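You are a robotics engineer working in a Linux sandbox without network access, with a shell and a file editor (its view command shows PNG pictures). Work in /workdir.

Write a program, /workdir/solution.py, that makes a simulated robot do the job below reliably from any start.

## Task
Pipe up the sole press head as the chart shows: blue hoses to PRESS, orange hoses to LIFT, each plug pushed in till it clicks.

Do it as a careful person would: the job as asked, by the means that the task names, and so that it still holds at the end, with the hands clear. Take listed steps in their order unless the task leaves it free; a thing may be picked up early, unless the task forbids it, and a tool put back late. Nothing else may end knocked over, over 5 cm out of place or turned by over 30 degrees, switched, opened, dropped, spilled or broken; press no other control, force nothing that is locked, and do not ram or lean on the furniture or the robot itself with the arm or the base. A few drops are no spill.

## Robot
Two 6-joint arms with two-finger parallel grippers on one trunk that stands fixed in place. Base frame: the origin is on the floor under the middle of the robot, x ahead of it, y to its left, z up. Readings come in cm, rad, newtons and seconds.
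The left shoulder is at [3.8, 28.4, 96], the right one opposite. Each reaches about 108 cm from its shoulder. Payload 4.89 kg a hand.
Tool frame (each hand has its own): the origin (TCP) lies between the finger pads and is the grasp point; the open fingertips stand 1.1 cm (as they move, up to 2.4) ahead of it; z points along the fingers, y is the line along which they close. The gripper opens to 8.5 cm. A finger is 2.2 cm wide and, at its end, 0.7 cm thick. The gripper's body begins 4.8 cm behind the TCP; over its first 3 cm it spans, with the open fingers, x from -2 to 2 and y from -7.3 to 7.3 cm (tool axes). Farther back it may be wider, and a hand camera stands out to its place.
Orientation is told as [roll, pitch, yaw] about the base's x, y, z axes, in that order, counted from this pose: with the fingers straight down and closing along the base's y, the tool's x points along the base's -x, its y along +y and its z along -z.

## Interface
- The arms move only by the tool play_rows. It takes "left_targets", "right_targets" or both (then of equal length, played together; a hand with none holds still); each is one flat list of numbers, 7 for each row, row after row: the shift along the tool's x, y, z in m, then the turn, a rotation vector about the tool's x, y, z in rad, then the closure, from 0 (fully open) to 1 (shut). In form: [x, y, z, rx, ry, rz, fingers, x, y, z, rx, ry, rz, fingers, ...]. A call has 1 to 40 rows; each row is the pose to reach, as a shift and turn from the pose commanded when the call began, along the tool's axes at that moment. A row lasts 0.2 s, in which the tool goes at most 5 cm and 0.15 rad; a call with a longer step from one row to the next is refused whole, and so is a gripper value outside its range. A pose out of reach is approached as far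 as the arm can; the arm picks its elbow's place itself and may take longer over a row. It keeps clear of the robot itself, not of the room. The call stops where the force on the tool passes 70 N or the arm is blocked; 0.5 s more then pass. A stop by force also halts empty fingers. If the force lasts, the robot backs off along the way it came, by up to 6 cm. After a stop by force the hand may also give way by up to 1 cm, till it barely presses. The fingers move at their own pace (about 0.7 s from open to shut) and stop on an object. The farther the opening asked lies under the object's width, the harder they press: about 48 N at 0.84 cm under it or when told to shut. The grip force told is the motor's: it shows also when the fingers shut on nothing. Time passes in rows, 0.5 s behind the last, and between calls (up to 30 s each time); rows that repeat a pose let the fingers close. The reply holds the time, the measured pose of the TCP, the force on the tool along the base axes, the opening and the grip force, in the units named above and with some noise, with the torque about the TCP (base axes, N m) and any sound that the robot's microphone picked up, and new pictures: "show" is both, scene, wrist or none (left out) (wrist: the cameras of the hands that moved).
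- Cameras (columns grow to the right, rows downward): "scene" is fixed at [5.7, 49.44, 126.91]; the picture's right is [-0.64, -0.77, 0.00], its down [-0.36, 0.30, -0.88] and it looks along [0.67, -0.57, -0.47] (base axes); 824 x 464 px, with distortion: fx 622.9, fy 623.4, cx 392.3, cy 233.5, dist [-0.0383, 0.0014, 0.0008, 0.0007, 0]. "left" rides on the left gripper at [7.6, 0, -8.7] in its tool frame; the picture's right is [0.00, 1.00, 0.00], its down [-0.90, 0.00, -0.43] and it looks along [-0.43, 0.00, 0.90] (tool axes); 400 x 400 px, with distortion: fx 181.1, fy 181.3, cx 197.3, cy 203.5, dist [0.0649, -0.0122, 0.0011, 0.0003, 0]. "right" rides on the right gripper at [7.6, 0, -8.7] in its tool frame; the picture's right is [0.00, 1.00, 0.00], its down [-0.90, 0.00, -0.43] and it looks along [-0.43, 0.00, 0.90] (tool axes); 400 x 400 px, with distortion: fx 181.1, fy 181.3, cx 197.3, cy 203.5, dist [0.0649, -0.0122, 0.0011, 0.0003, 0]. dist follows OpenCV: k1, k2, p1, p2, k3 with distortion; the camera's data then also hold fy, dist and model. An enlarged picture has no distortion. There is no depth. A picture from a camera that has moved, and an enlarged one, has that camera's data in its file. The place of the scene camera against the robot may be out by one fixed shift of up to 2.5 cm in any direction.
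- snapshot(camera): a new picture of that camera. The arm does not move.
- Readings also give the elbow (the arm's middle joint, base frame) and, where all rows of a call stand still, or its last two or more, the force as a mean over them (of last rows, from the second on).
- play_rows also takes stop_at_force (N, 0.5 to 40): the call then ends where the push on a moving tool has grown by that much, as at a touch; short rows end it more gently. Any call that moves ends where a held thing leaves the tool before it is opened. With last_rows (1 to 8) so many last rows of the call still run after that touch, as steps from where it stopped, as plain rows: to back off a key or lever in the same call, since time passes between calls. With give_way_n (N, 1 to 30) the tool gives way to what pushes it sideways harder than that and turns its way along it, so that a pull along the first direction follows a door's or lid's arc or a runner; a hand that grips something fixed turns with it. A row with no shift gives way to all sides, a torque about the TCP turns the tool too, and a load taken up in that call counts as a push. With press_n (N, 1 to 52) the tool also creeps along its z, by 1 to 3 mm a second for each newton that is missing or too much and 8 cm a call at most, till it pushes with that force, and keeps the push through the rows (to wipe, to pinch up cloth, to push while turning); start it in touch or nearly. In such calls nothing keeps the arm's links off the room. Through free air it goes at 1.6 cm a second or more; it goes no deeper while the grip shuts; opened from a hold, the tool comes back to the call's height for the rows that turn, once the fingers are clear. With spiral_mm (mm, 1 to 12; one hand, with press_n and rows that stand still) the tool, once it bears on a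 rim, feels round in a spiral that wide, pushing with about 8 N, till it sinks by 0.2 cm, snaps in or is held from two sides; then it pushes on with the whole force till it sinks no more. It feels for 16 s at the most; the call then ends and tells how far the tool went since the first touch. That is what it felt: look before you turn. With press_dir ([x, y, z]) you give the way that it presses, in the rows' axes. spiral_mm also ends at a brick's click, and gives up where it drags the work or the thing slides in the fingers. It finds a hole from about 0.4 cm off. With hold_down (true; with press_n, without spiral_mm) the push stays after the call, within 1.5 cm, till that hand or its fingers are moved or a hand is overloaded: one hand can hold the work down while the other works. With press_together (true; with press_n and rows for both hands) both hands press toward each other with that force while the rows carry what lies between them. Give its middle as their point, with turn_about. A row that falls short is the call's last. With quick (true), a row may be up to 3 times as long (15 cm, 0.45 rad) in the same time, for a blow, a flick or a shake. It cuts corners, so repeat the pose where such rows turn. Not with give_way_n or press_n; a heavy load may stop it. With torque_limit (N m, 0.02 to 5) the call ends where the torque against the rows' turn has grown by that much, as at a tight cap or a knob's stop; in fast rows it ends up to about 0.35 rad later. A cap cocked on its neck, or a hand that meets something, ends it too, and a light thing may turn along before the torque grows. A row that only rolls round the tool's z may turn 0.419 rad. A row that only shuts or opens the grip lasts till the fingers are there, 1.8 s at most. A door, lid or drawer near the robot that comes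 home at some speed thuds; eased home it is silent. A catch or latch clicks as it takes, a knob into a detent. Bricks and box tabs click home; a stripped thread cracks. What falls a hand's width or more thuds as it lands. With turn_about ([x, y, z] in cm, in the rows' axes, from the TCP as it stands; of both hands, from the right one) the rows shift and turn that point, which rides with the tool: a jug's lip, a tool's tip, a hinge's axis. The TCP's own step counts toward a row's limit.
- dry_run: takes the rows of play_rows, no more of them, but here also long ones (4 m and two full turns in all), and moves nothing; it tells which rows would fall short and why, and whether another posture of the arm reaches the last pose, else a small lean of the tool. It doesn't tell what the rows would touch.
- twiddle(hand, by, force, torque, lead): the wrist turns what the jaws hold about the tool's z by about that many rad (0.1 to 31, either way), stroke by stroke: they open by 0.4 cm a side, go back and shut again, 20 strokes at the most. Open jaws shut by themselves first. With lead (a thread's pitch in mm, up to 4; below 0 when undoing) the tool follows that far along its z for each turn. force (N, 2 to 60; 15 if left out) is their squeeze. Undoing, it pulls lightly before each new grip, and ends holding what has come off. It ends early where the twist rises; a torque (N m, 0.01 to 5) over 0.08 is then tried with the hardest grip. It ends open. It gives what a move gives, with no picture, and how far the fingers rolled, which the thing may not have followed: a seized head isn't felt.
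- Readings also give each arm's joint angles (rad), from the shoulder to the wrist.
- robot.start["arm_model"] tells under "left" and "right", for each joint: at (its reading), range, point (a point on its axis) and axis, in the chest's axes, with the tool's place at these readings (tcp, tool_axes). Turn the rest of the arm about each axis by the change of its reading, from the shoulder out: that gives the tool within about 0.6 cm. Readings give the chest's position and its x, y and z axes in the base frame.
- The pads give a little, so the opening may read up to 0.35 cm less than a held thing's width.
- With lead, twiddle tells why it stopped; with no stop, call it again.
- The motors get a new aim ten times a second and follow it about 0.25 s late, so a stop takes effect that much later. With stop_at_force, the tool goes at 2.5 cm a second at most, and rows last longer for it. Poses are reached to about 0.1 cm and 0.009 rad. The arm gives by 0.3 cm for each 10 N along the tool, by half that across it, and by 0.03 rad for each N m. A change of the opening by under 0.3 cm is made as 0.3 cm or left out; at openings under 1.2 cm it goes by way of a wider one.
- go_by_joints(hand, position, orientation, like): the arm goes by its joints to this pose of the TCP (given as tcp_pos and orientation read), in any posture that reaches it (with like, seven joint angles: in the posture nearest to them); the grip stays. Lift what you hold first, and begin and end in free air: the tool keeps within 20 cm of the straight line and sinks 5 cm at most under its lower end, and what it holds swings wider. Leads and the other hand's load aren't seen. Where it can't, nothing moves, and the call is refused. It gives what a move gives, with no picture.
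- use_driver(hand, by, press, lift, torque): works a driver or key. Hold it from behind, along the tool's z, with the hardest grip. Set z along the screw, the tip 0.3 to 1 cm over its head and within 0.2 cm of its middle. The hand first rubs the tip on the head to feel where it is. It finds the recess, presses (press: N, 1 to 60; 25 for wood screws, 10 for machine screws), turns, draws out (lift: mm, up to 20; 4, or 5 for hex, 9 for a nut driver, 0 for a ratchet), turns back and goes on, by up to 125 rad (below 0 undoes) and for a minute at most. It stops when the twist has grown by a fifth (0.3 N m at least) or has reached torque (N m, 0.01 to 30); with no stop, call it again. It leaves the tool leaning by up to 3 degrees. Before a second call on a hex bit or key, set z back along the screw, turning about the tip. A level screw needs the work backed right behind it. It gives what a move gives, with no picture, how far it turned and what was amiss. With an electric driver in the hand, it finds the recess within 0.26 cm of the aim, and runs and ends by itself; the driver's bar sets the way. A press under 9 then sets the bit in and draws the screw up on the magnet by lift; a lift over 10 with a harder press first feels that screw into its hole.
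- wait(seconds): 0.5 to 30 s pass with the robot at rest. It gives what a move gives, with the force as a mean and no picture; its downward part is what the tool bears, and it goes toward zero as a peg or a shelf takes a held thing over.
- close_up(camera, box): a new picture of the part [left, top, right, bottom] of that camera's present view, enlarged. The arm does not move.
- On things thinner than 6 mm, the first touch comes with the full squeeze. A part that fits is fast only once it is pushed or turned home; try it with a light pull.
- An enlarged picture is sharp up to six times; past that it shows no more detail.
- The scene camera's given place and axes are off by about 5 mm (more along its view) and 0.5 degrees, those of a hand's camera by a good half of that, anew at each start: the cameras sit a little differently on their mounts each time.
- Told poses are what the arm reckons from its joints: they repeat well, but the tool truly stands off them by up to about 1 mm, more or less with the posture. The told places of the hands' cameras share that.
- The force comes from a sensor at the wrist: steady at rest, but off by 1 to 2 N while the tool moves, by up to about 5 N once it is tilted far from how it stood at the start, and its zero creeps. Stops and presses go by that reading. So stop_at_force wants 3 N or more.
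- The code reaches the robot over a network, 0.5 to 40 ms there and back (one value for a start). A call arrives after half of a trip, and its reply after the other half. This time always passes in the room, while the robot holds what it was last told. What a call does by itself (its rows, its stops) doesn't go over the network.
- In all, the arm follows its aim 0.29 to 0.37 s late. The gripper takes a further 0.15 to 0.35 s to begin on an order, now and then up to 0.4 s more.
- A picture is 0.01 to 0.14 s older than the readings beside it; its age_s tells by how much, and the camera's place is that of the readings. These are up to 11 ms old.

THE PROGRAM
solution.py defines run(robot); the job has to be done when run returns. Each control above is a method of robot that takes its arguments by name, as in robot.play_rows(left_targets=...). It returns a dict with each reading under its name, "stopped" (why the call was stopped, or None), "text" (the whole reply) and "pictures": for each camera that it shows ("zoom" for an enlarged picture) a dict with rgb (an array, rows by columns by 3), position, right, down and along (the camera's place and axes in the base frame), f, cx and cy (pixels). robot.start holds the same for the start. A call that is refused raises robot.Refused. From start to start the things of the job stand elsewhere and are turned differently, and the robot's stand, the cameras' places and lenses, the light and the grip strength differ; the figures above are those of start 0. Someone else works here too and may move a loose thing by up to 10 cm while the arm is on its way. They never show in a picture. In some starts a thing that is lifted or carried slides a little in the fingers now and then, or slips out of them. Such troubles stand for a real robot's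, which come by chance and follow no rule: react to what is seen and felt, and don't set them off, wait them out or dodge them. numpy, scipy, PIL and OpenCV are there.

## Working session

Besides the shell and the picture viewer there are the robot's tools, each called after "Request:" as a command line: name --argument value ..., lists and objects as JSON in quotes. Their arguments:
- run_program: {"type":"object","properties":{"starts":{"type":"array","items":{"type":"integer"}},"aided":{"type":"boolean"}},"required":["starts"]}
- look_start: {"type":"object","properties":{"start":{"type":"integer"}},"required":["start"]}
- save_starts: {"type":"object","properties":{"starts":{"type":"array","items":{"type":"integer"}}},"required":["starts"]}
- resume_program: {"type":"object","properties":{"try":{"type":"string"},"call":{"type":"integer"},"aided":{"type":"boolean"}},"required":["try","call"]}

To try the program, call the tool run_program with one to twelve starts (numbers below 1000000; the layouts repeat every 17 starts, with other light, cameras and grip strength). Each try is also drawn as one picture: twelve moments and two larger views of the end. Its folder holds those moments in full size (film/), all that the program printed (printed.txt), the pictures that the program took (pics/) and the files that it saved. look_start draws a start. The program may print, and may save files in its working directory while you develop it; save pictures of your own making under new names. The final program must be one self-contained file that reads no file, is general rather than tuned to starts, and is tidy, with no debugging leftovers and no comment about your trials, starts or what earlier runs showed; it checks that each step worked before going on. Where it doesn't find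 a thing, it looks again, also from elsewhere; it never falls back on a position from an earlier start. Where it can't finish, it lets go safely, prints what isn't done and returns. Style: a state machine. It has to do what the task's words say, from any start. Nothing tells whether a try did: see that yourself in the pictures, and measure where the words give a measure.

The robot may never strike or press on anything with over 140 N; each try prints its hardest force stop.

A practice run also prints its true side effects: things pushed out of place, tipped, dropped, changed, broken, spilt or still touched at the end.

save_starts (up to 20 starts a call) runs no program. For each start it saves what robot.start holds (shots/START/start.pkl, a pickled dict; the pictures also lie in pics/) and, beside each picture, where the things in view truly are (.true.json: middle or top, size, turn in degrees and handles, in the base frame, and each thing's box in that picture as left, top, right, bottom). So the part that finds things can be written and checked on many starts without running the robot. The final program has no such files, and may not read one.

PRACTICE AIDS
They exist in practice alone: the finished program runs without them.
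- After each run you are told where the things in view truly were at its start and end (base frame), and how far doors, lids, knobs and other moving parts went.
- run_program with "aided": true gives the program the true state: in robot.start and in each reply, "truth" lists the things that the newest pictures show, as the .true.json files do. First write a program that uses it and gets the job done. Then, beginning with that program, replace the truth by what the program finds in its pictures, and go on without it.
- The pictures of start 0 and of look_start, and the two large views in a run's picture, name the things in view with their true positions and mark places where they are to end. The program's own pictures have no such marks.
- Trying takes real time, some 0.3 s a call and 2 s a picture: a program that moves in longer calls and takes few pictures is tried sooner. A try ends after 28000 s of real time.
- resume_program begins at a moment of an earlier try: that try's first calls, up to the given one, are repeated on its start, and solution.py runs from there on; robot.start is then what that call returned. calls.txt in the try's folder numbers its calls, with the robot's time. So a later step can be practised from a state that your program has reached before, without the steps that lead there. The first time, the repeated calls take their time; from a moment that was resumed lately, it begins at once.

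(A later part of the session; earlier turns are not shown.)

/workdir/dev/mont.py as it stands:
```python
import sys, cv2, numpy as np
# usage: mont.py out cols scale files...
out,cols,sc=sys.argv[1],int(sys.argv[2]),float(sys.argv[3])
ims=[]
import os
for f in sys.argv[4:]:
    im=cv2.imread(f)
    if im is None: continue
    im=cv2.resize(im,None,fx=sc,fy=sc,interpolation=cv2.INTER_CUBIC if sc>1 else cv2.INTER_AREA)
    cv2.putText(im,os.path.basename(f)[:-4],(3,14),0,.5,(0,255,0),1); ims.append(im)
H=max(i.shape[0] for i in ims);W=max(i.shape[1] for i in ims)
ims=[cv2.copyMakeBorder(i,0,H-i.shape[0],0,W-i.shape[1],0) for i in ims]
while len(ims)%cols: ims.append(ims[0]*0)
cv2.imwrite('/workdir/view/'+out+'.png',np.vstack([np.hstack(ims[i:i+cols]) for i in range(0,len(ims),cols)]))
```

View /workdir/view/z0.png

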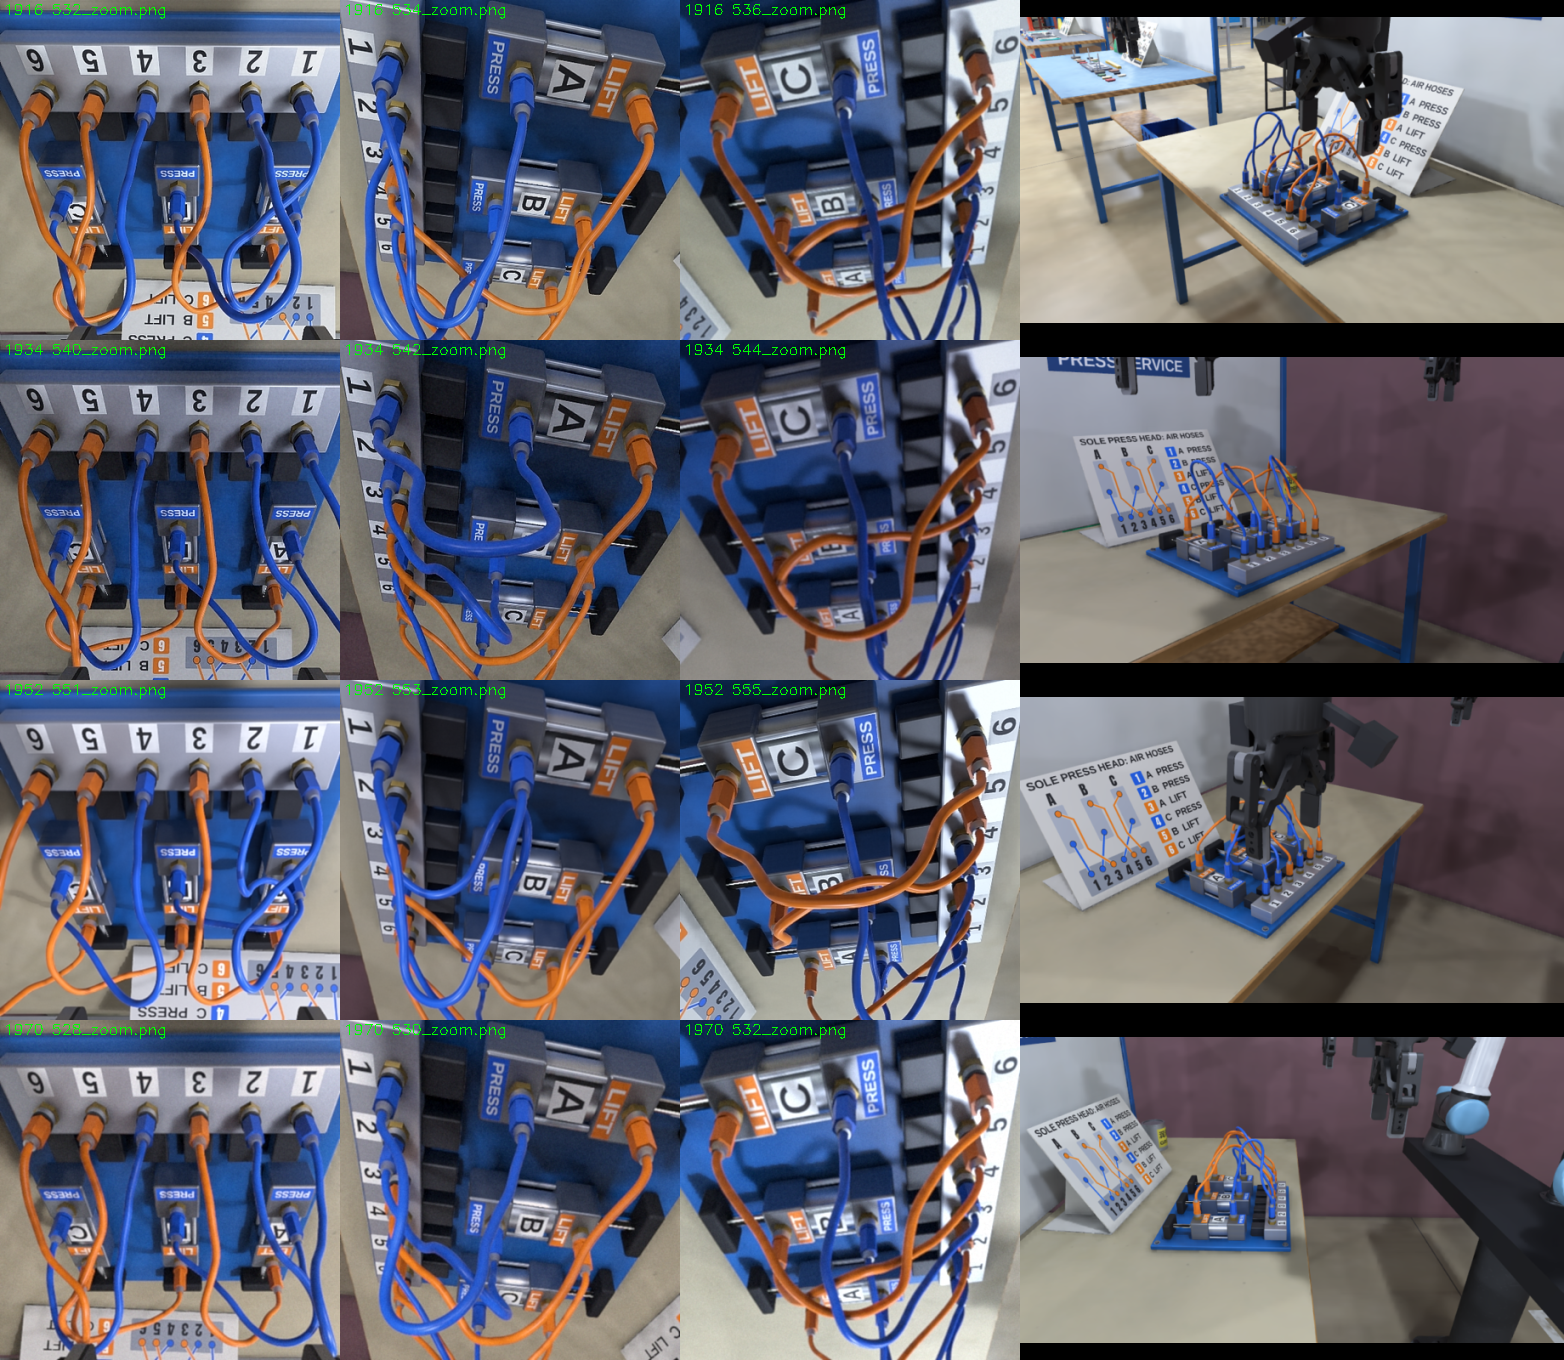

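View /workdir/view/z1.png

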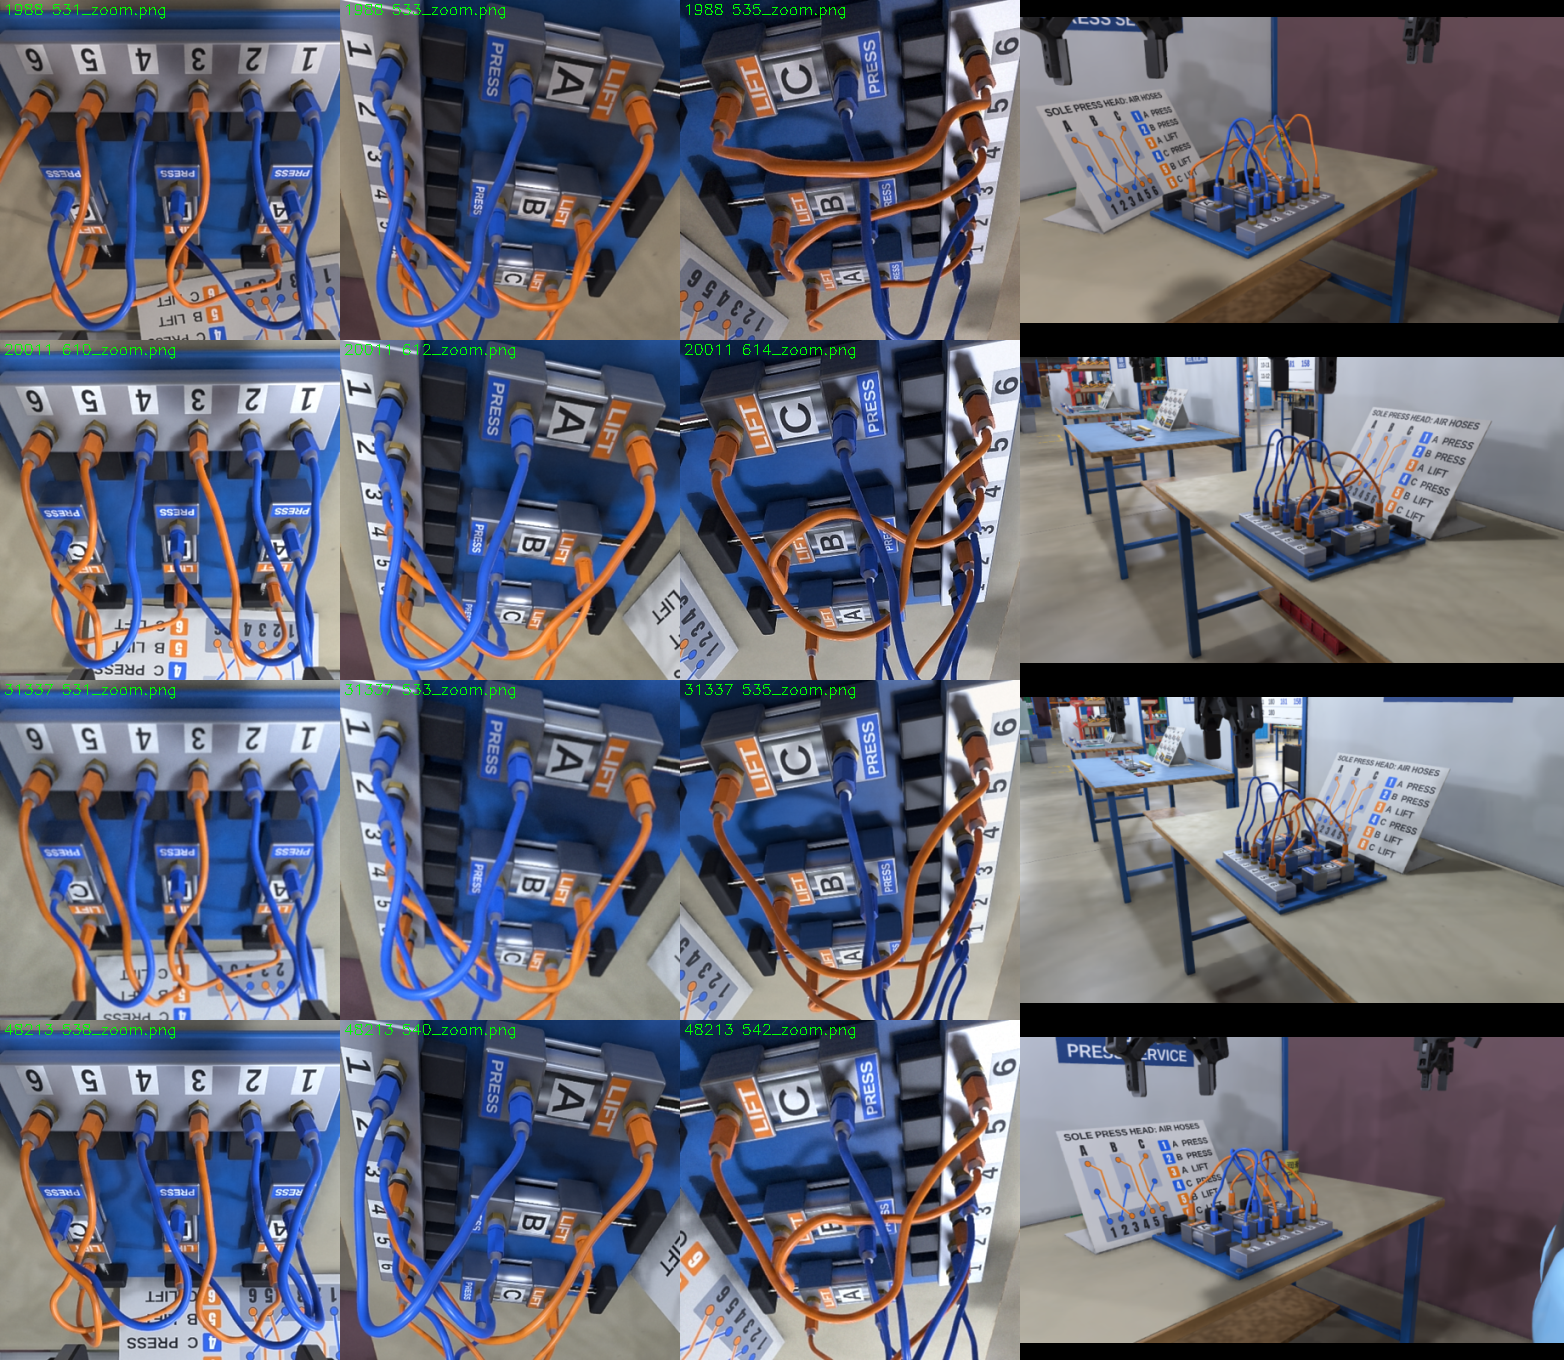

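View /workdir/view/z2.png

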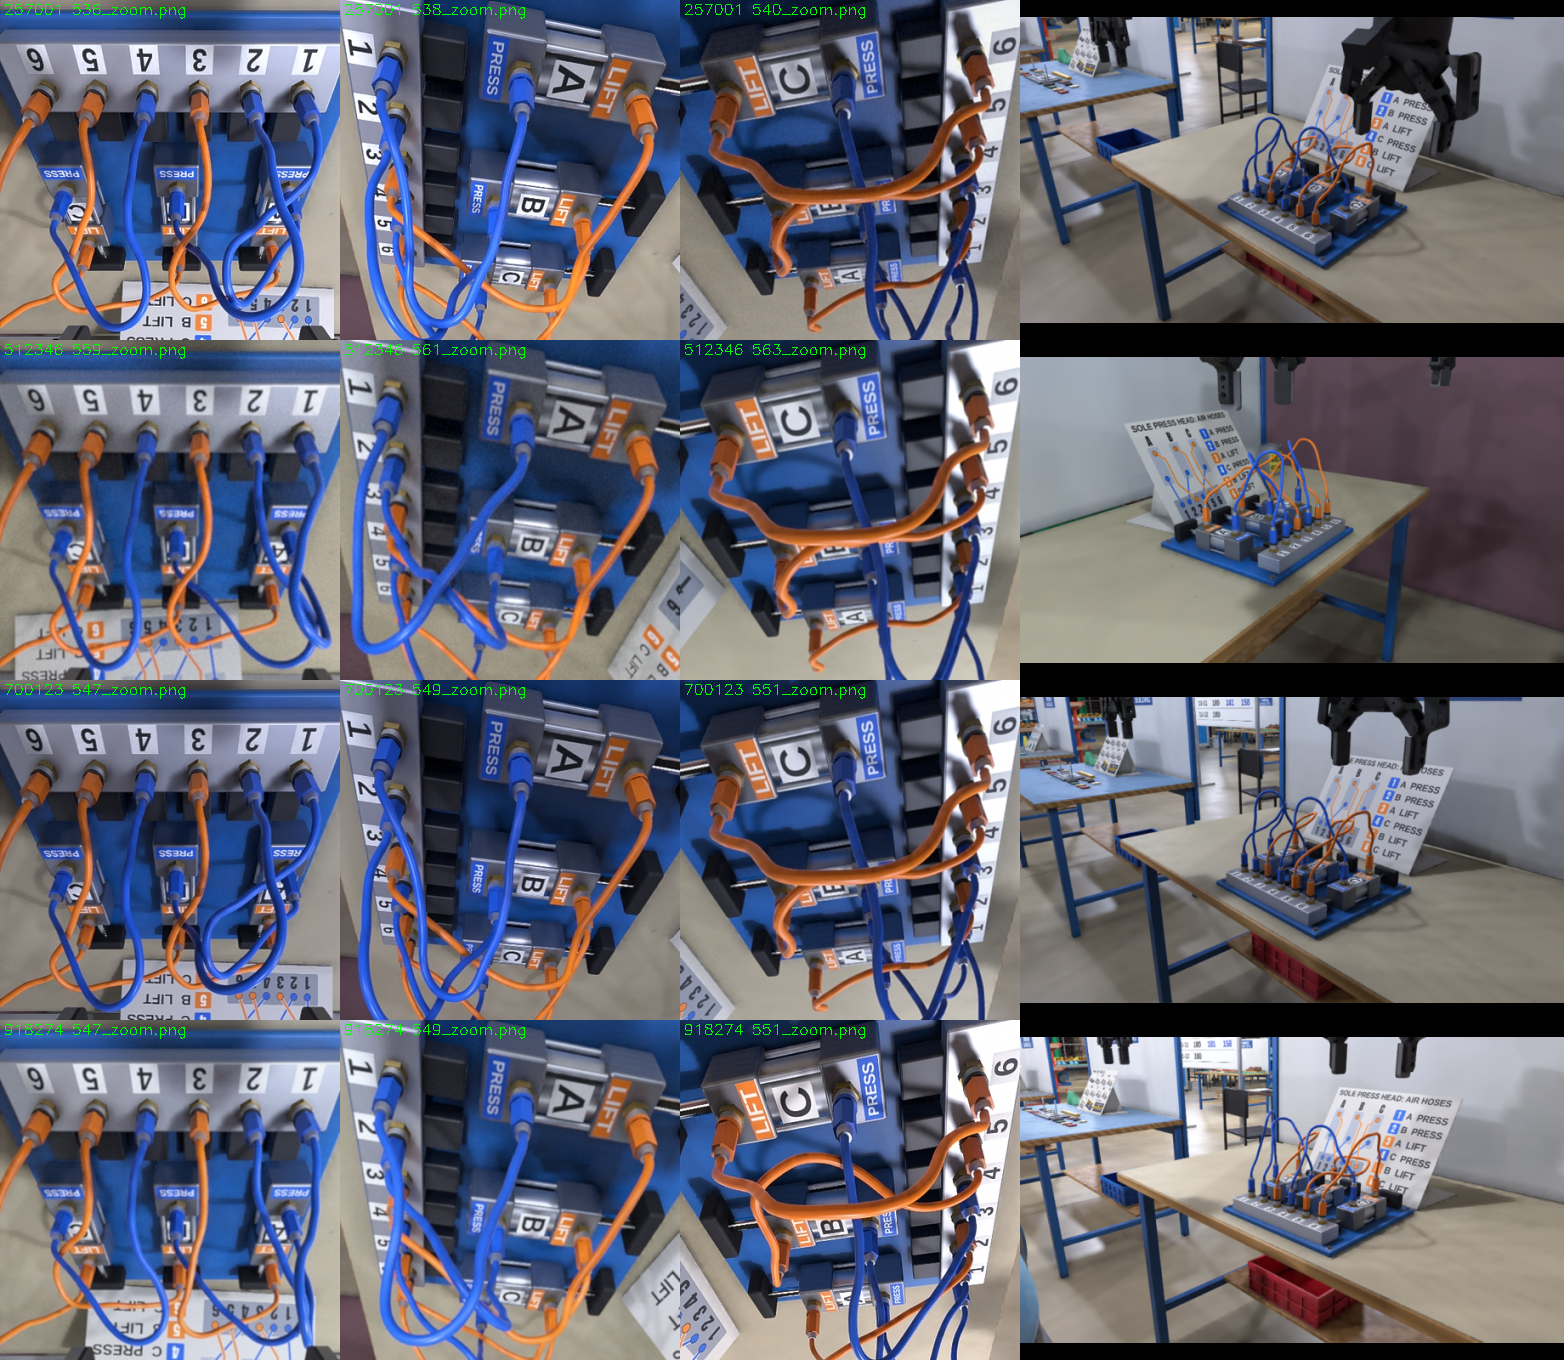

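View /workdir/runs/023_start20011/film.png

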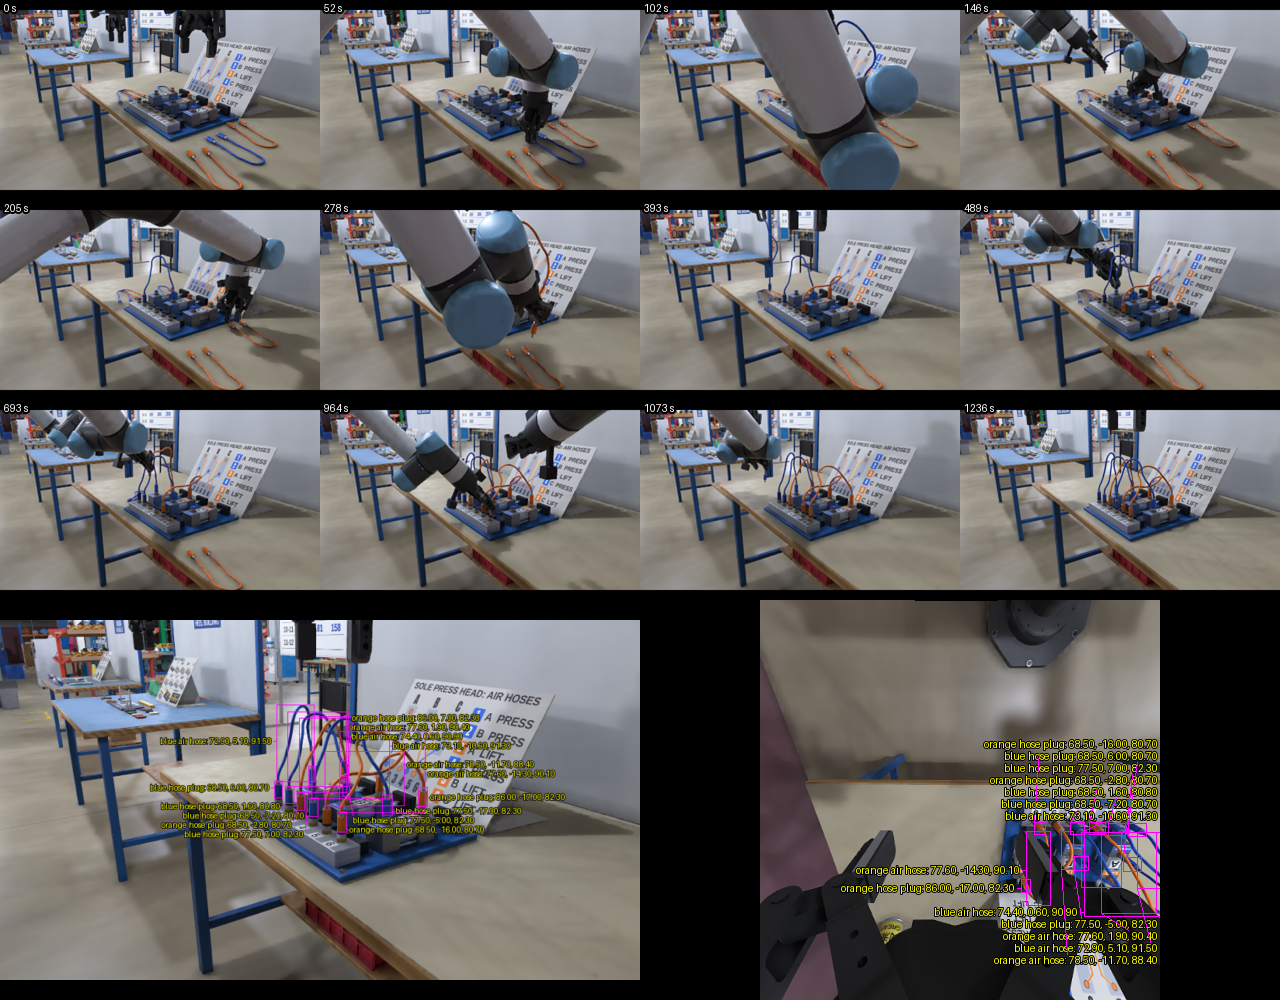

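```bash
cd /workdir; for s in 023_start20011 022_start1754 023_start512346 023_start1952 023_start918274; do echo $s; grep wait runs/$s/calls.txt | awk '{printf "%s@%s ",$1,$2}'; echo; done; ls runs/023_start20011/pics/*.png | xargs -n1 basename | tr '\n' ' '; grep -n "    def " solution.py | sed -n '60,140p'
```

```text
023_start20011
33@73.2 46@113.5 107@230.6 120@273.5 185@406.5 198@451.1 264@590.4 278@636.3 384@839.4 397@880.1 487@1066.4 501@1106.6 
022_start1754
33@71.0 46@111.3 106@227.1 119@268.6 180@388.7 193@428.9 268@567.7 282@611.9 348@744.2 361@784.9 431@929.3 438@938.1 440@940.3 442@942.4 448@964.0 462@1005.0 
023_start512346
33@69.9 46@109.8 111@239.4 124@280.4 189@409.9 202@451.1 264@574.1 277@614.0 359@768.3 373@813.1 442@950.8 456@993.8 
023_start1952
33@73.3 46@113.7 54@125.8 56@128.0 58@130.3 63@143.4 125@262.6 138@303.4 198@427.6 212@472.5 274@595.3 289@639.4 357@787.2 371@834.6 437@967.8 450@1008.0 
023_start918274
33@70.8 46@110.3 109@229.1 122@270.4 188@400.8 201@444.6 269@583.5 283@627.7 348@763.8 362@808.8 431@941.9 444@982.2 
000_left.png 000_right.png 000_scene.png 002_zoom.png 005_zoom.png 007_zoom.png 009_zoom.png 012_zoom.png 014_zoom.png 016_zoom.png 019_zoom.png 021_zoom.png 022_zoom.png 026_zoom.png 027_zoom.png 030_zoom.png 042_zoom.png 044_zoom.png 047_zoom.png 058_zoom.png 061_zoom.png 063_zoom.png 070_zoom.png 072_zoom.png 074_zoom.png 093_zoom.png 096_zoom.png 098_zoom.png 117_zoom.png 118_zoom.png 120_zoom.png 132_zoom.png 134_zoom.png 136_zoom.png 146_zoom.png 148_zoom.png 151_zoom.png 156_zoom.png 158_zoom.png 160_zoom.png 178_zoom.png 181_zoom.png 183_zoom.png 204_zoom.png 205_zoom.png 207_zoom.png 218_zoom.png 220_zoom.png 222_zoom.png 233_zoom.png 235_zoom.png 238_zoom.png 243_zoom.png 245_zoom.png 247_zoom.png 264_zoom.png 266_zoom.png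 268_zoom.png 285_zoom.png 286_zoom.png 289_zoom.png 290_zoom.png 293_zoom.png 304_zoom.png 306_zoom.png 309_zoom.png 319_zoom.png 321_zoom.png 323_zoom.png 329_zoom.png 331_zoom.png 333_zoom.png 351_zoom.png 354_zoom.png 356_zoom.png 376_zoom.png 377_zoom.png 379_zoom.png 380_zoom.png 383_zoom.png 393_zoom.png 394_zoom.png 396_zoom.png 397_zoom.png 401_zoom.png 411_zoom.png 412_zoom.png 414_zoom.png 415_zoom.png 417_zoom.png 418_zoom.png 420_zoom.png 430_zoom.png 432_zoom.png 434_zoom.png 444_zoom.png 446_zoom.png 448_zoom.png 453_zoom.png 455_zoom.png 457_zoom.png 474_zoom.png 476_zoom.png 478_zoom.png 499_zoom.png 500_zoom.png 502_zoom.png 503_zoom.png 506_zoom.png 517_zoom.png 518_zoom.png 520_zoom.png 521_zoom.png 523_zoom.png 524_zoom.png 526_zoom.png 537_zoom.png 539_zoom.png 543_zoom.png 552_zoom.png 554_zoom.png 556_zoom.png 561_zoom.png 563_zoom.png 565_zoom.png 585_zoom.png 587_zoom.png 589_zoom.png 610_zoom.png 612_zoom.png 614_zoom.png 937:    def over_head(self, point):
940:    def in_the_open(self, point):
945:    def hidden(self, view, points):
957:    def clearance(self, pose, opening):
964:    def arches_in_way(self, inlet, side):
968:    def hose_gap(self, pose, opening):
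975:    def may_snag(self, pose, opening):
997:    def __init__(self, robot):
1016:    def parked(self, hand):
1019:    def heading(self, hand):
1023:    def next_link(self, colour):
1025:        def count(link):
1033:    def survey(self):
1046:    def calibrate(self):
1072:    def read_chart(self):
1098:    def grasps(self, hand, spot, room):
1122:    def options(self, hand, bench, colours):
1128:    def find(self):
1150:    def pick(self):
1183:    def choose_station(self):
1194:    def hanging(self, hand, drop):
1203:    def hang(self):
1222:    def sight_plug(self, hand, heading, margin):
1224:        def possible(place):
1241:    def grip_on(self, hand, plug, heading):
1243:        def roomy(pose):
1262:    def rehang(self, holder, plug, attempt):
1274:    def take(self):
1310:    def pass_over(self):
1328:    def lay_down(self):
1341:    def ends(self, link):
1351:    def over(self, hand, socket, heading, height):
1355:    def tip(self, hand, socket):
1359:    def side_by_side(self, apart):
1366:    def gauging(self):
1378:    def carry(self):
1391:    def side_views(self, hand, poses):
1404:    def gauge(self):
1417:    def enter(self):
1445:    def draw_out(self, hand):
1454:    def push(self):
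1484:    def close_on(self, hand, socket, heading, depth):
1493:    def let_go(self):
1507:    def unplug(self):
1523:    def inspect(self):
1551:    def again(self, state, trouble):
1557:    def leave(self, hands, height, distance):
1572:    def clear_hands(self):
1586:    def sort_out(self):
1610:    def start_over(self):
1617:    def give_up(self):
1626:    def report(self):
```

```bash
cd /workdir; sed -n 1095,1340p solution.py; cd dev; P=../runs/023_start20011/pics; python3 mont.py m 6 0.62 $(for n in 376 377 379 380 383 393 394 396 397 401 411 412 414 415 417 418 420 430 499 500 502 503 506 517 518 520 521 523 524 526; do echo $P/${n}_zoom.png; done); sed -n 336,386p ../runs/023_start20011/calls.txt | tr '\n' ';'
```

```text
    # -- picking a hose off the bench

    def grasps(self, hand, spot, room):
        """(cost, tool pose, opening) of the ways to take a spot."""
        opening = min(3.2, 2 * (room - 0.9))
        if opening < (2.3 if spot.thick else 1.3):
            return
        out = unit((spot.place - hand.arm.base) * [1, 1, 0])
        failures = sum(np.linalg.norm(spot.place - place) < 1.5 for place in self.failed_spots)
        for lean, sign in itertools.product((0, 8, 15, 22, 32, 42), (-1, 1)):
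            R = axes(-UP + math.tan(math.radians(lean)) * out, sign * spot.way)
            roll = abs(R[2, 1])
            if roll > (0.38 if spot.thick else 0.12):
                continue
            low = roll * (opening / 2 + 0.7) + abs(R[2, 0]) * 1.1
            tip = spot.place + R[:, 2] * (self.world.bench + low - spot.place[2]) / R[2, 2]
            pose = Pose(tip - FINGER_CORNER[2] * R[:, 2], R)
            if not all(hand.arm.reaches(p) for p in (pose, pose.back(9))):
                continue
            if self.world.clearance(pose, opening) < 0.5:
                continue
            brushing = max(0, *(-self.world.hose_gap(pose.back(back), opening) for back in (0, 4, 8)))
            cost = (12 * spot.doubt + 0.8 * (HOSE_LENGTH - spot.length) + 3 * (not spot.thick) + 0.15 * lean + 8 * roll
                    + (sign > 0) + 2 * (3.2 - opening) + 4 * brushing + 15 * failures)
            yield cost, pose, opening

    def options(self, hand, bench, colours):
        """(cost, hand, spot, tool pose, opening) of all the ways to take a hose that lies on a stretch of bench."""
        return [(cost + 5 * self.next_link(colour)[0], hand, spot, pose, opening)
                for colour in colours for spot in bench.spots(colour)
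                for cost, pose, opening in self.grasps(hand, spot, bench.room(spot))]

    def find(self):
        """Look over the bench on both sides and choose the hose that is easiest to take."""
        if not self.todo or self.heard('pop', self.inspected):
            return self.inspect
        self.link, self.plugged = None, []
        colours = {COLOUR_OF[use] for _, (_, use) in self.todo}
        at = self.world.at
        options = []
        for hand in self.hands:
            hand.opening = 8.5
        for enough, x, y in ((10, -3, 34), (16, 11, 34), (math.inf, 4, 46), (math.inf, 18, 26), (math.inf, -10, 24)):
            self.go({hand: hand.eye_at(at(x, hand.side * y, 36), leaning(0, 14)) for hand in self.hands})
            for hand in self.hands:
                s = hand.side
                view = self.look(hand, [at(x - 7, s * (y - 19), 0), at(x + 32, s * y, 0), at(x - 7, s * (y + 19), 0)])
                options += self.options(hand, Bench(view, at(x + 14, s * y, 0), 25, self.world.hidden), colours)
            if options and min(option[0] for option in options) < enough:
                _, self.near, self.spot, self.grasp, self.near.opening = min(options, key=lambda option: option[0])
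                return self.pick
        self.troubles += TROUBLES_ALLOWED // 3
        raise Trouble('no hose is in sight and in reach')

    def pick(self):
        """Look again from close by, then pinch the hose off the bench."""
        hand, spot = self.near, self.spot
        high = Pose(hand.aim.p, self.grasp.R)
        self.move({hand: hand.way_to(high) + [self.grasp.back(9)],
                   self.other(hand): self.parked(self.other(hand))})
        view = self.look(hand, spot.place, 8)
        bench = Bench(view, spot.place * [1, 1, 0] + self.world.bench * UP, 11, self.world.hidden)
        same = [(cost, pose, opening) for cost, _, seen, pose, opening in self.options(hand, bench, [spot.colour])
                if seen.thick == spot.thick and np.linalg.norm(seen.place - spot.place) < (1.5 if spot.thick else 2.5)
                and pose.R[:, 0] @ self.grasp.R[:, 0] > 0.9]
        if same:
            _, self.grasp, hand.opening = min(same, key=lambda option: option[0])
        elif not bench.has(spot):
            raise Trouble('the hose is no longer there')
        self.failed_spots.append(spot.place)
        down = self.grasp.R[:, 2]
        self.move({hand: self.grasp.back(2)})
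        self.touch(hand, self.grasp.back(-0.6), 0.3, 4)
        if (hand.pose.p - self.grasp.p) @ down < -0.5:
            raise Trouble('a finger came down on something')
        self.move({hand: hand.pose.shifted(0.15 * UP)})
        self.fingers(hand, 0)
        if not hand.grips(PLUG_WIDTHS if spot.thick else TUBE_WIDTHS):
            self.fingers(hand, 2.5)
            raise Trouble('the fingers missed the hose')
        hand.hold = 'flipped' if self.grasp.R[:, 0] @ spot.way > 0 else 'flat'
        self.colour, self.span = spot.colour, spot.length
        self.failed_spots.pop()
        self.station = self.choose_station()
        self.move({hand: hand.aim.shifted(14 * UP - 8 * down * [1, 1, 0])}, step=2.5)
        return self.hang

    def choose_station(self):
        """A place beside the head that both hands reach."""
        far = self.other(self.near)
        for x in range(6, -3, -1):
            station = self.world.at(x, self.near.side * 29, 8)
            if far.arm.reaches(Pose(station, leaning(self.heading(far), SLANT - 4)), 6):
                break
        return station

    # -- passing the hose between the hands

    def hanging(self, hand, drop):
        """The tool pose at which a hose drops so far from a hand to the station, curving away from that hand."""
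        way = level(self.near.side * (-55 if hand is self.near else 58))
        for tilt in range(15, 60, 5):
            pose = Pose(self.station - 7 * way + drop * UP, hand.leading(self.heading(hand), tilt))
            if hand.arm.reaches(pose, 2.5):
                break
        return pose

    def hang(self):
        """Lift the hose clear with the one hand that holds it, and let it hang over the station."""
        hand = self.holders()[0]
        goal = self.hanging(hand, self.span - (6 if hand.plug else 2.5))
        among_hoses = self.world.over_head(hand.aim.p)
        if among_hoses:
            self.leave([hand], 22, 10)
        height = max(goal.p[2], self.world.bench + 32) + 8 * among_hoses
        start = hand.aim
        rising = (Pose(start.toward(goal, part).at_level(height).p,
                       axes((1 - part) * start.R[:, 2] + part * goal.R[:, 2], start.R[:, 0]))
                  for part in np.arange(0, 1.01, 0.1))
        way = [pose for pose in rising if hand.arm.reaches(pose, 2.5)][:1]
        if among_hoses and way:
            self.move({hand: way.pop()}, wary=True)
        over = goal.at_level(height) if hand.arm.reaches(goal.at_level(height), 2.5) else goal
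        self.move({hand: [*way, *hand.way_to(over, *way), goal]}, step=2.5)
        return self.take

    def sight_plug(self, hand, heading, margin):
        """The lowest plug that hangs at rest near the station, with two views that show it, or None."""
        def possible(place):
            return np.linalg.norm(place - self.station) < margin + 4 and self.world.in_the_open(place)

        views = []
        for aside, height in ((-9, 20), (9, 20), (0, 29), (0, 12)):
            eye = self.station - 27 * level(heading) + aside * level(heading + 90) * self.near.side + height * UP
            self.go({hand: hand.eye_at(eye, leaning(heading, 42))})
            if not views:
                self.wait(4.5 if self.other(hand).plug else 7.0)
            view = self.look(hand, self.station, margin)
            for earlier in views[::-1]:
                plug = find_hanging_plug([earlier, view], self.colour, self.station, possible)
                if plug:
                    return plug, [earlier, view]
            views.append(view)
        return None

    def grip_on(self, hand, plug, heading):
        """The tool pose that takes a hanging plug with room to spare and nearest to a heading, or None."""
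        def roomy(pose):
            return (hand.arm.reaches(pose) and self.world.clearance(pose, hand.opening) > 0.5
                    and self.world.hose_gap(pose, hand.opening) > 0
                    and hands_gap((pose, hand.opening), (holder.pose, holder.width)) > 0)

        holder = self.other(hand)
        off = plug.p - self.station
        if np.linalg.norm(off[:2]) > 7 or not -3 < off[2] < 8:
            return None
        hose = plug.world([0, 0, -4]) + np.arange(0, 20)[:, None] * UP
        balls = hand_balls(hand.opening)
        balls = balls[balls[:, 2] < -6]
        for aside in self.near.side * np.radians([0, 15, -15, 30, 50, 70]):
            pose = Pose(plug.p, axes(plug.R[:, 2], -level(heading)) @ turn([0, 0, aside])) @ GRIP.inverse()
            gaps = np.linalg.norm(pose.local(hose)[:, None] - balls[:, :3], axis=2) - balls[:, 3]
            if gaps.min() > 0.6 and roomy(pose) and roomy(pose.back(6)):
                return pose
        return None

    def rehang(self, holder, plug, attempt):
        """Bring the free plug to the station; one that doesn't show is drawn off the head or stilled on the bench."""
        if plug:
            off = self.station - plug.p + 2 * (attempt - 1) * UP
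            goals = (holder.aim.shifted(off * [part, part, 1]) for part in (1, 0.7, 0.4, 0))
            way = [goal for goal in goals if holder.arm.reaches(goal)][:1]
        elif attempt % 2:
            way = [holder.aim.shifted([0, 10 * self.near.side, 12]), holder.aim.shifted(4 * UP)]
        else:
            way = [holder.aim.shifted(-13 * UP), holder.aim.shifted(-8 * UP)]
        self.move({holder: way}, step=1.0, wary=True)

    def take(self):
        """Take the hanging plug with the free hand, in the grip that plugs it in."""
        holder = self.holders()[0]
        hand = self.other(holder)
        heading = self.near.side * (-20 if hand is self.near else 36)
        hand.opening = 4.5
        plug = None
        for attempt in range(4):
            if attempt:
                self.rehang(holder, plug, attempt)
            plug, views = self.sight_plug(hand, heading, 13 + 3 * attempt) or (None, None)
            grip = plug and self.grip_on(hand, plug, heading)
            if grip:
                break
        else:
            self.lay_down()
            raise Trouble('the hanging plug cannot be taken')
        back = (grip @ GRIP).R[:, 0]
        self.go({hand: grip.back(6)})
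        for _ in range(3):
            better, score, miss = fit_plug(views + [self.look(hand, plug.p, 3.5)], self.colour, plug, 8)
            if score > 1.8 and miss < 0.2:
                break
            self.wait(1.3)
        else:
            raise Trouble('the hanging plug does not keep still')
        self.move({hand: Pose(better.p, axes(better.R[:, 2], back)) @ GRIP.inverse()}, step=1.5)
        self.fingers(hand, 0)
        if not hand.grips(PLUG_WIDTHS):
            self.fingers(hand, 4.5)
            raise Trouble('the fingers missed the plug')
        hand.hold, hand.plug = 'upright', GRIP
        if not holder.plug:
            self.span = min(np.linalg.norm(holder.pose.p - better.p) + 2, HOSE_LENGTH)
        return self.carry if holder.plug else self.pass_over

    def pass_over(self):
        """One hand lifts its plug; the other lowers its end to where it will hang, and lets go."""
        keeper = max(self.hands, key=lambda hand: (hand.plug is not None, hand is not self.near))
        old = self.other(keeper)
        heading = self.heading(old)
        span = self.span
        high = self.hanging(keeper, span - 6)
        aside = Pose(self.station - 13 * level(heading) + 0.4 * span * UP, old.aim.R)
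        low = Pose(self.station - (2 + (HOSE_LENGTH - span) / 3) * level(heading) + 5 * UP,
                   old.leading(heading, 35 if old.hold == 'upright' else 60))
        first = aside.at_level(min(old.aim.p[2], self.station[2] + span - 12))
        with contextlib.suppress(Blocked):
            self.move({old: [first, aside, low], keeper: [keeper.aim.shifted(3 * UP), high]}, 2.5, wary=True, force=15)
        self.fingers(old, 4.5)
        self.span = HOSE_LENGTH
        self.move({old: old.aim.back(7)})
        return self.hang

    def lay_down(self):
        """Lower the hose to the bench at the station, unless it is plugged in, and let it go."""
        holders = self.holders()
        if holders and not self.plugged:
            lows = {hand: Pose(self.station + [0, 11 * hand.side * (hand is self.near), -1],
                               hand.leading(self.heading(hand), 40)) for hand in holders}
            self.go({hand: low.at_level(hand.aim.p[2]) for hand, low in lows.items()})
            self.move(lows, step=1.5)
        for hand in holders:
            self.fingers(hand, 4.5)

    # -- plugging in

336 735.5 s close_up;337 736.2 s close_up;338 741.5 s play_rows;339 743.4 s play_rows;340 743.4 s close_up;341 747.0 s play_rows;342 749.4 s play_rows;343 750.3 s play_rows;344 752.0 s play_rows;345 753.3 s play_rows;346 756.8 s play_rows;347 759.2 s play_rows;348 761.9 s play_rows;349 764.4 s play_rows;350 764.4 s close_up;351 765.1 s close_up;352 767.6 s play_rows;353 767.6 s close_up;354 768.3 s close_up;355 773.8 s play_rows;356 775.5 s play_rows;357 775.5 s close_up;358 779.2 s play_rows;359 781.5 s play_rows;360 782.4 s play_rows;361 784.1 s play_rows;362 785.4 s play_rows;363 791.7 s play_rows;364 793.7 s play_rows;365 796.3 s play_rows;366 798.8 s play_rows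;367 798.8 s close_up;368 799.6 s close_up;369 802.0 s play_rows;370 802.0 s close_up;371 802.7 s close_up;372 805.0 s play_rows;373 805.0 s close_up;374 805.8 s close_up;375 812.1 s play_rows;376 812.1 s close_up;377 813.5 s play_rows;378 815.9 s play_rows;379 816.8 s play_rows;380 818.3 s play_rows;381 820.1 s play_rows;382 827.2 s play_rows;383 831.9 s play_rows;384 839.4 s wait;385 839.4 s close_up;386 842.4 s play_rows;
```

View /workdir/view/m.png

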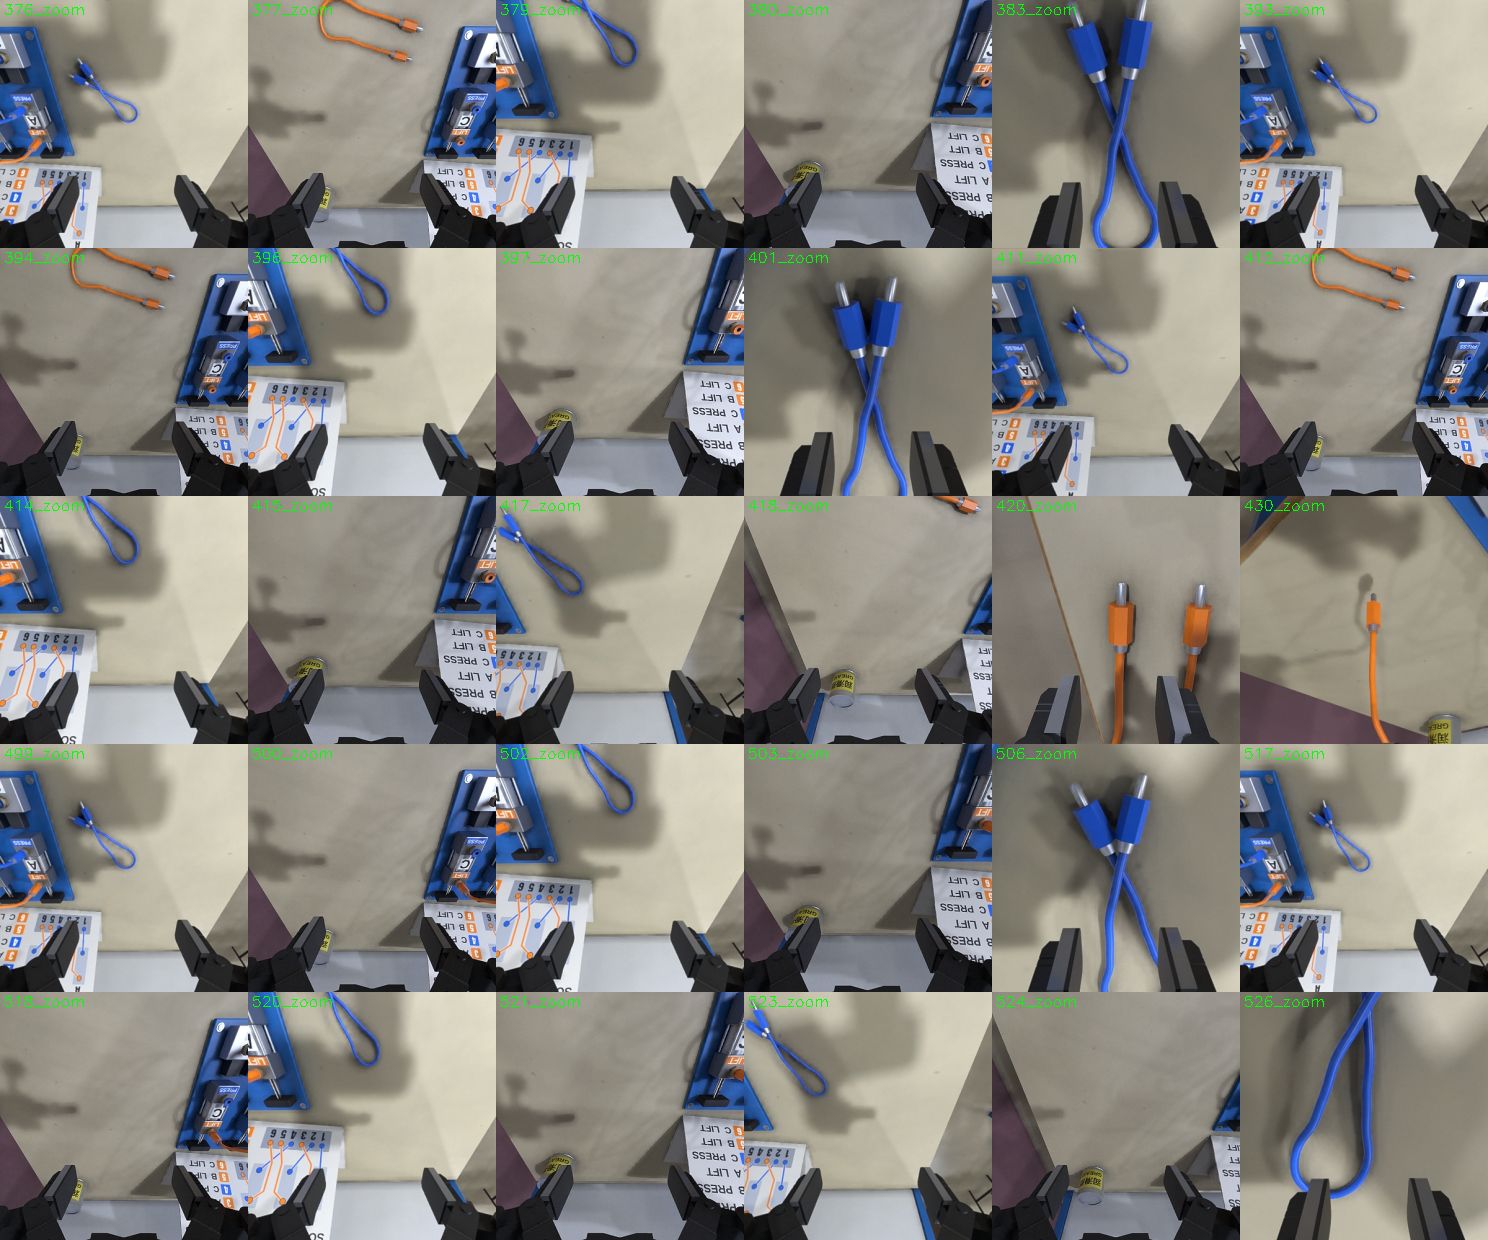

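```bash
cd /workdir/dev; A=$(ls ../runs/022_start1754/pics/*.png | awk -F/ '{n=substr($NF,1,3)+0; if(n>=462 && n<=512) print}'); B=$(ls ../runs/023_start1952/pics/*.png | awk -F/ '{n=substr($NF,1,3)+0; if(n>=40 && n<=90) print}'); echo $A | wc -w; echo $B | wc -w; python3 mont.py m 7 0.55 $A $B; sed -n 428,452p ../runs/022_start1754/calls.txt | tr '\n' ';'; echo; sed -n 44,68p ../runs/023_start1952/calls.txt | tr '\n' ';'
```

```text
13
13
428 912.5 s play_rows;429 917.5 s play_rows;430 921.8 s play_rows;431 929.3 s wait;432 929.3 s close_up;433 931.4 s play_rows;434 931.5 s close_up;435 934.2 s play_rows;436 936.0 s play_rows;437 936.0 s close_up;438 938.1 s wait;439 938.1 s close_up;440 940.3 s wait;441 940.3 s close_up;442 942.4 s wait;443 944.2 s play_rows;444 946.3 s play_rows;445 951.0 s play_rows;446 952.2 s play_rows;447 956.5 s play_rows;448 964.0 s wait;449 964.1 s close_up;450 966.0 s play_rows;451 966.0 s close_up;452 968.9 s play_rows;
44 106.5 s play_rows;45 108.6 s play_rows;46 113.7 s wait;47 113.7 s close_up;48 115.6 s play_rows;49 115.7 s close_up;50 120.1 s play_rows;51 120.1 s close_up;52 123.5 s play_rows;53 123.6 s close_up;54 125.8 s wait;55 125.8 s close_up;56 128.0 s wait;57 128.1 s close_up;58 130.3 s wait;59 132.8 s play_rows;60 134.9 s play_rows;61 136.2 s play_rows;62 138.3 s play_rows;63 143.4 s wait;64 143.4 s close_up;65 145.3 s play_rows;66 145.4 s close_up;67 150.2 s play_rows;68 150.3 s close_up;
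```

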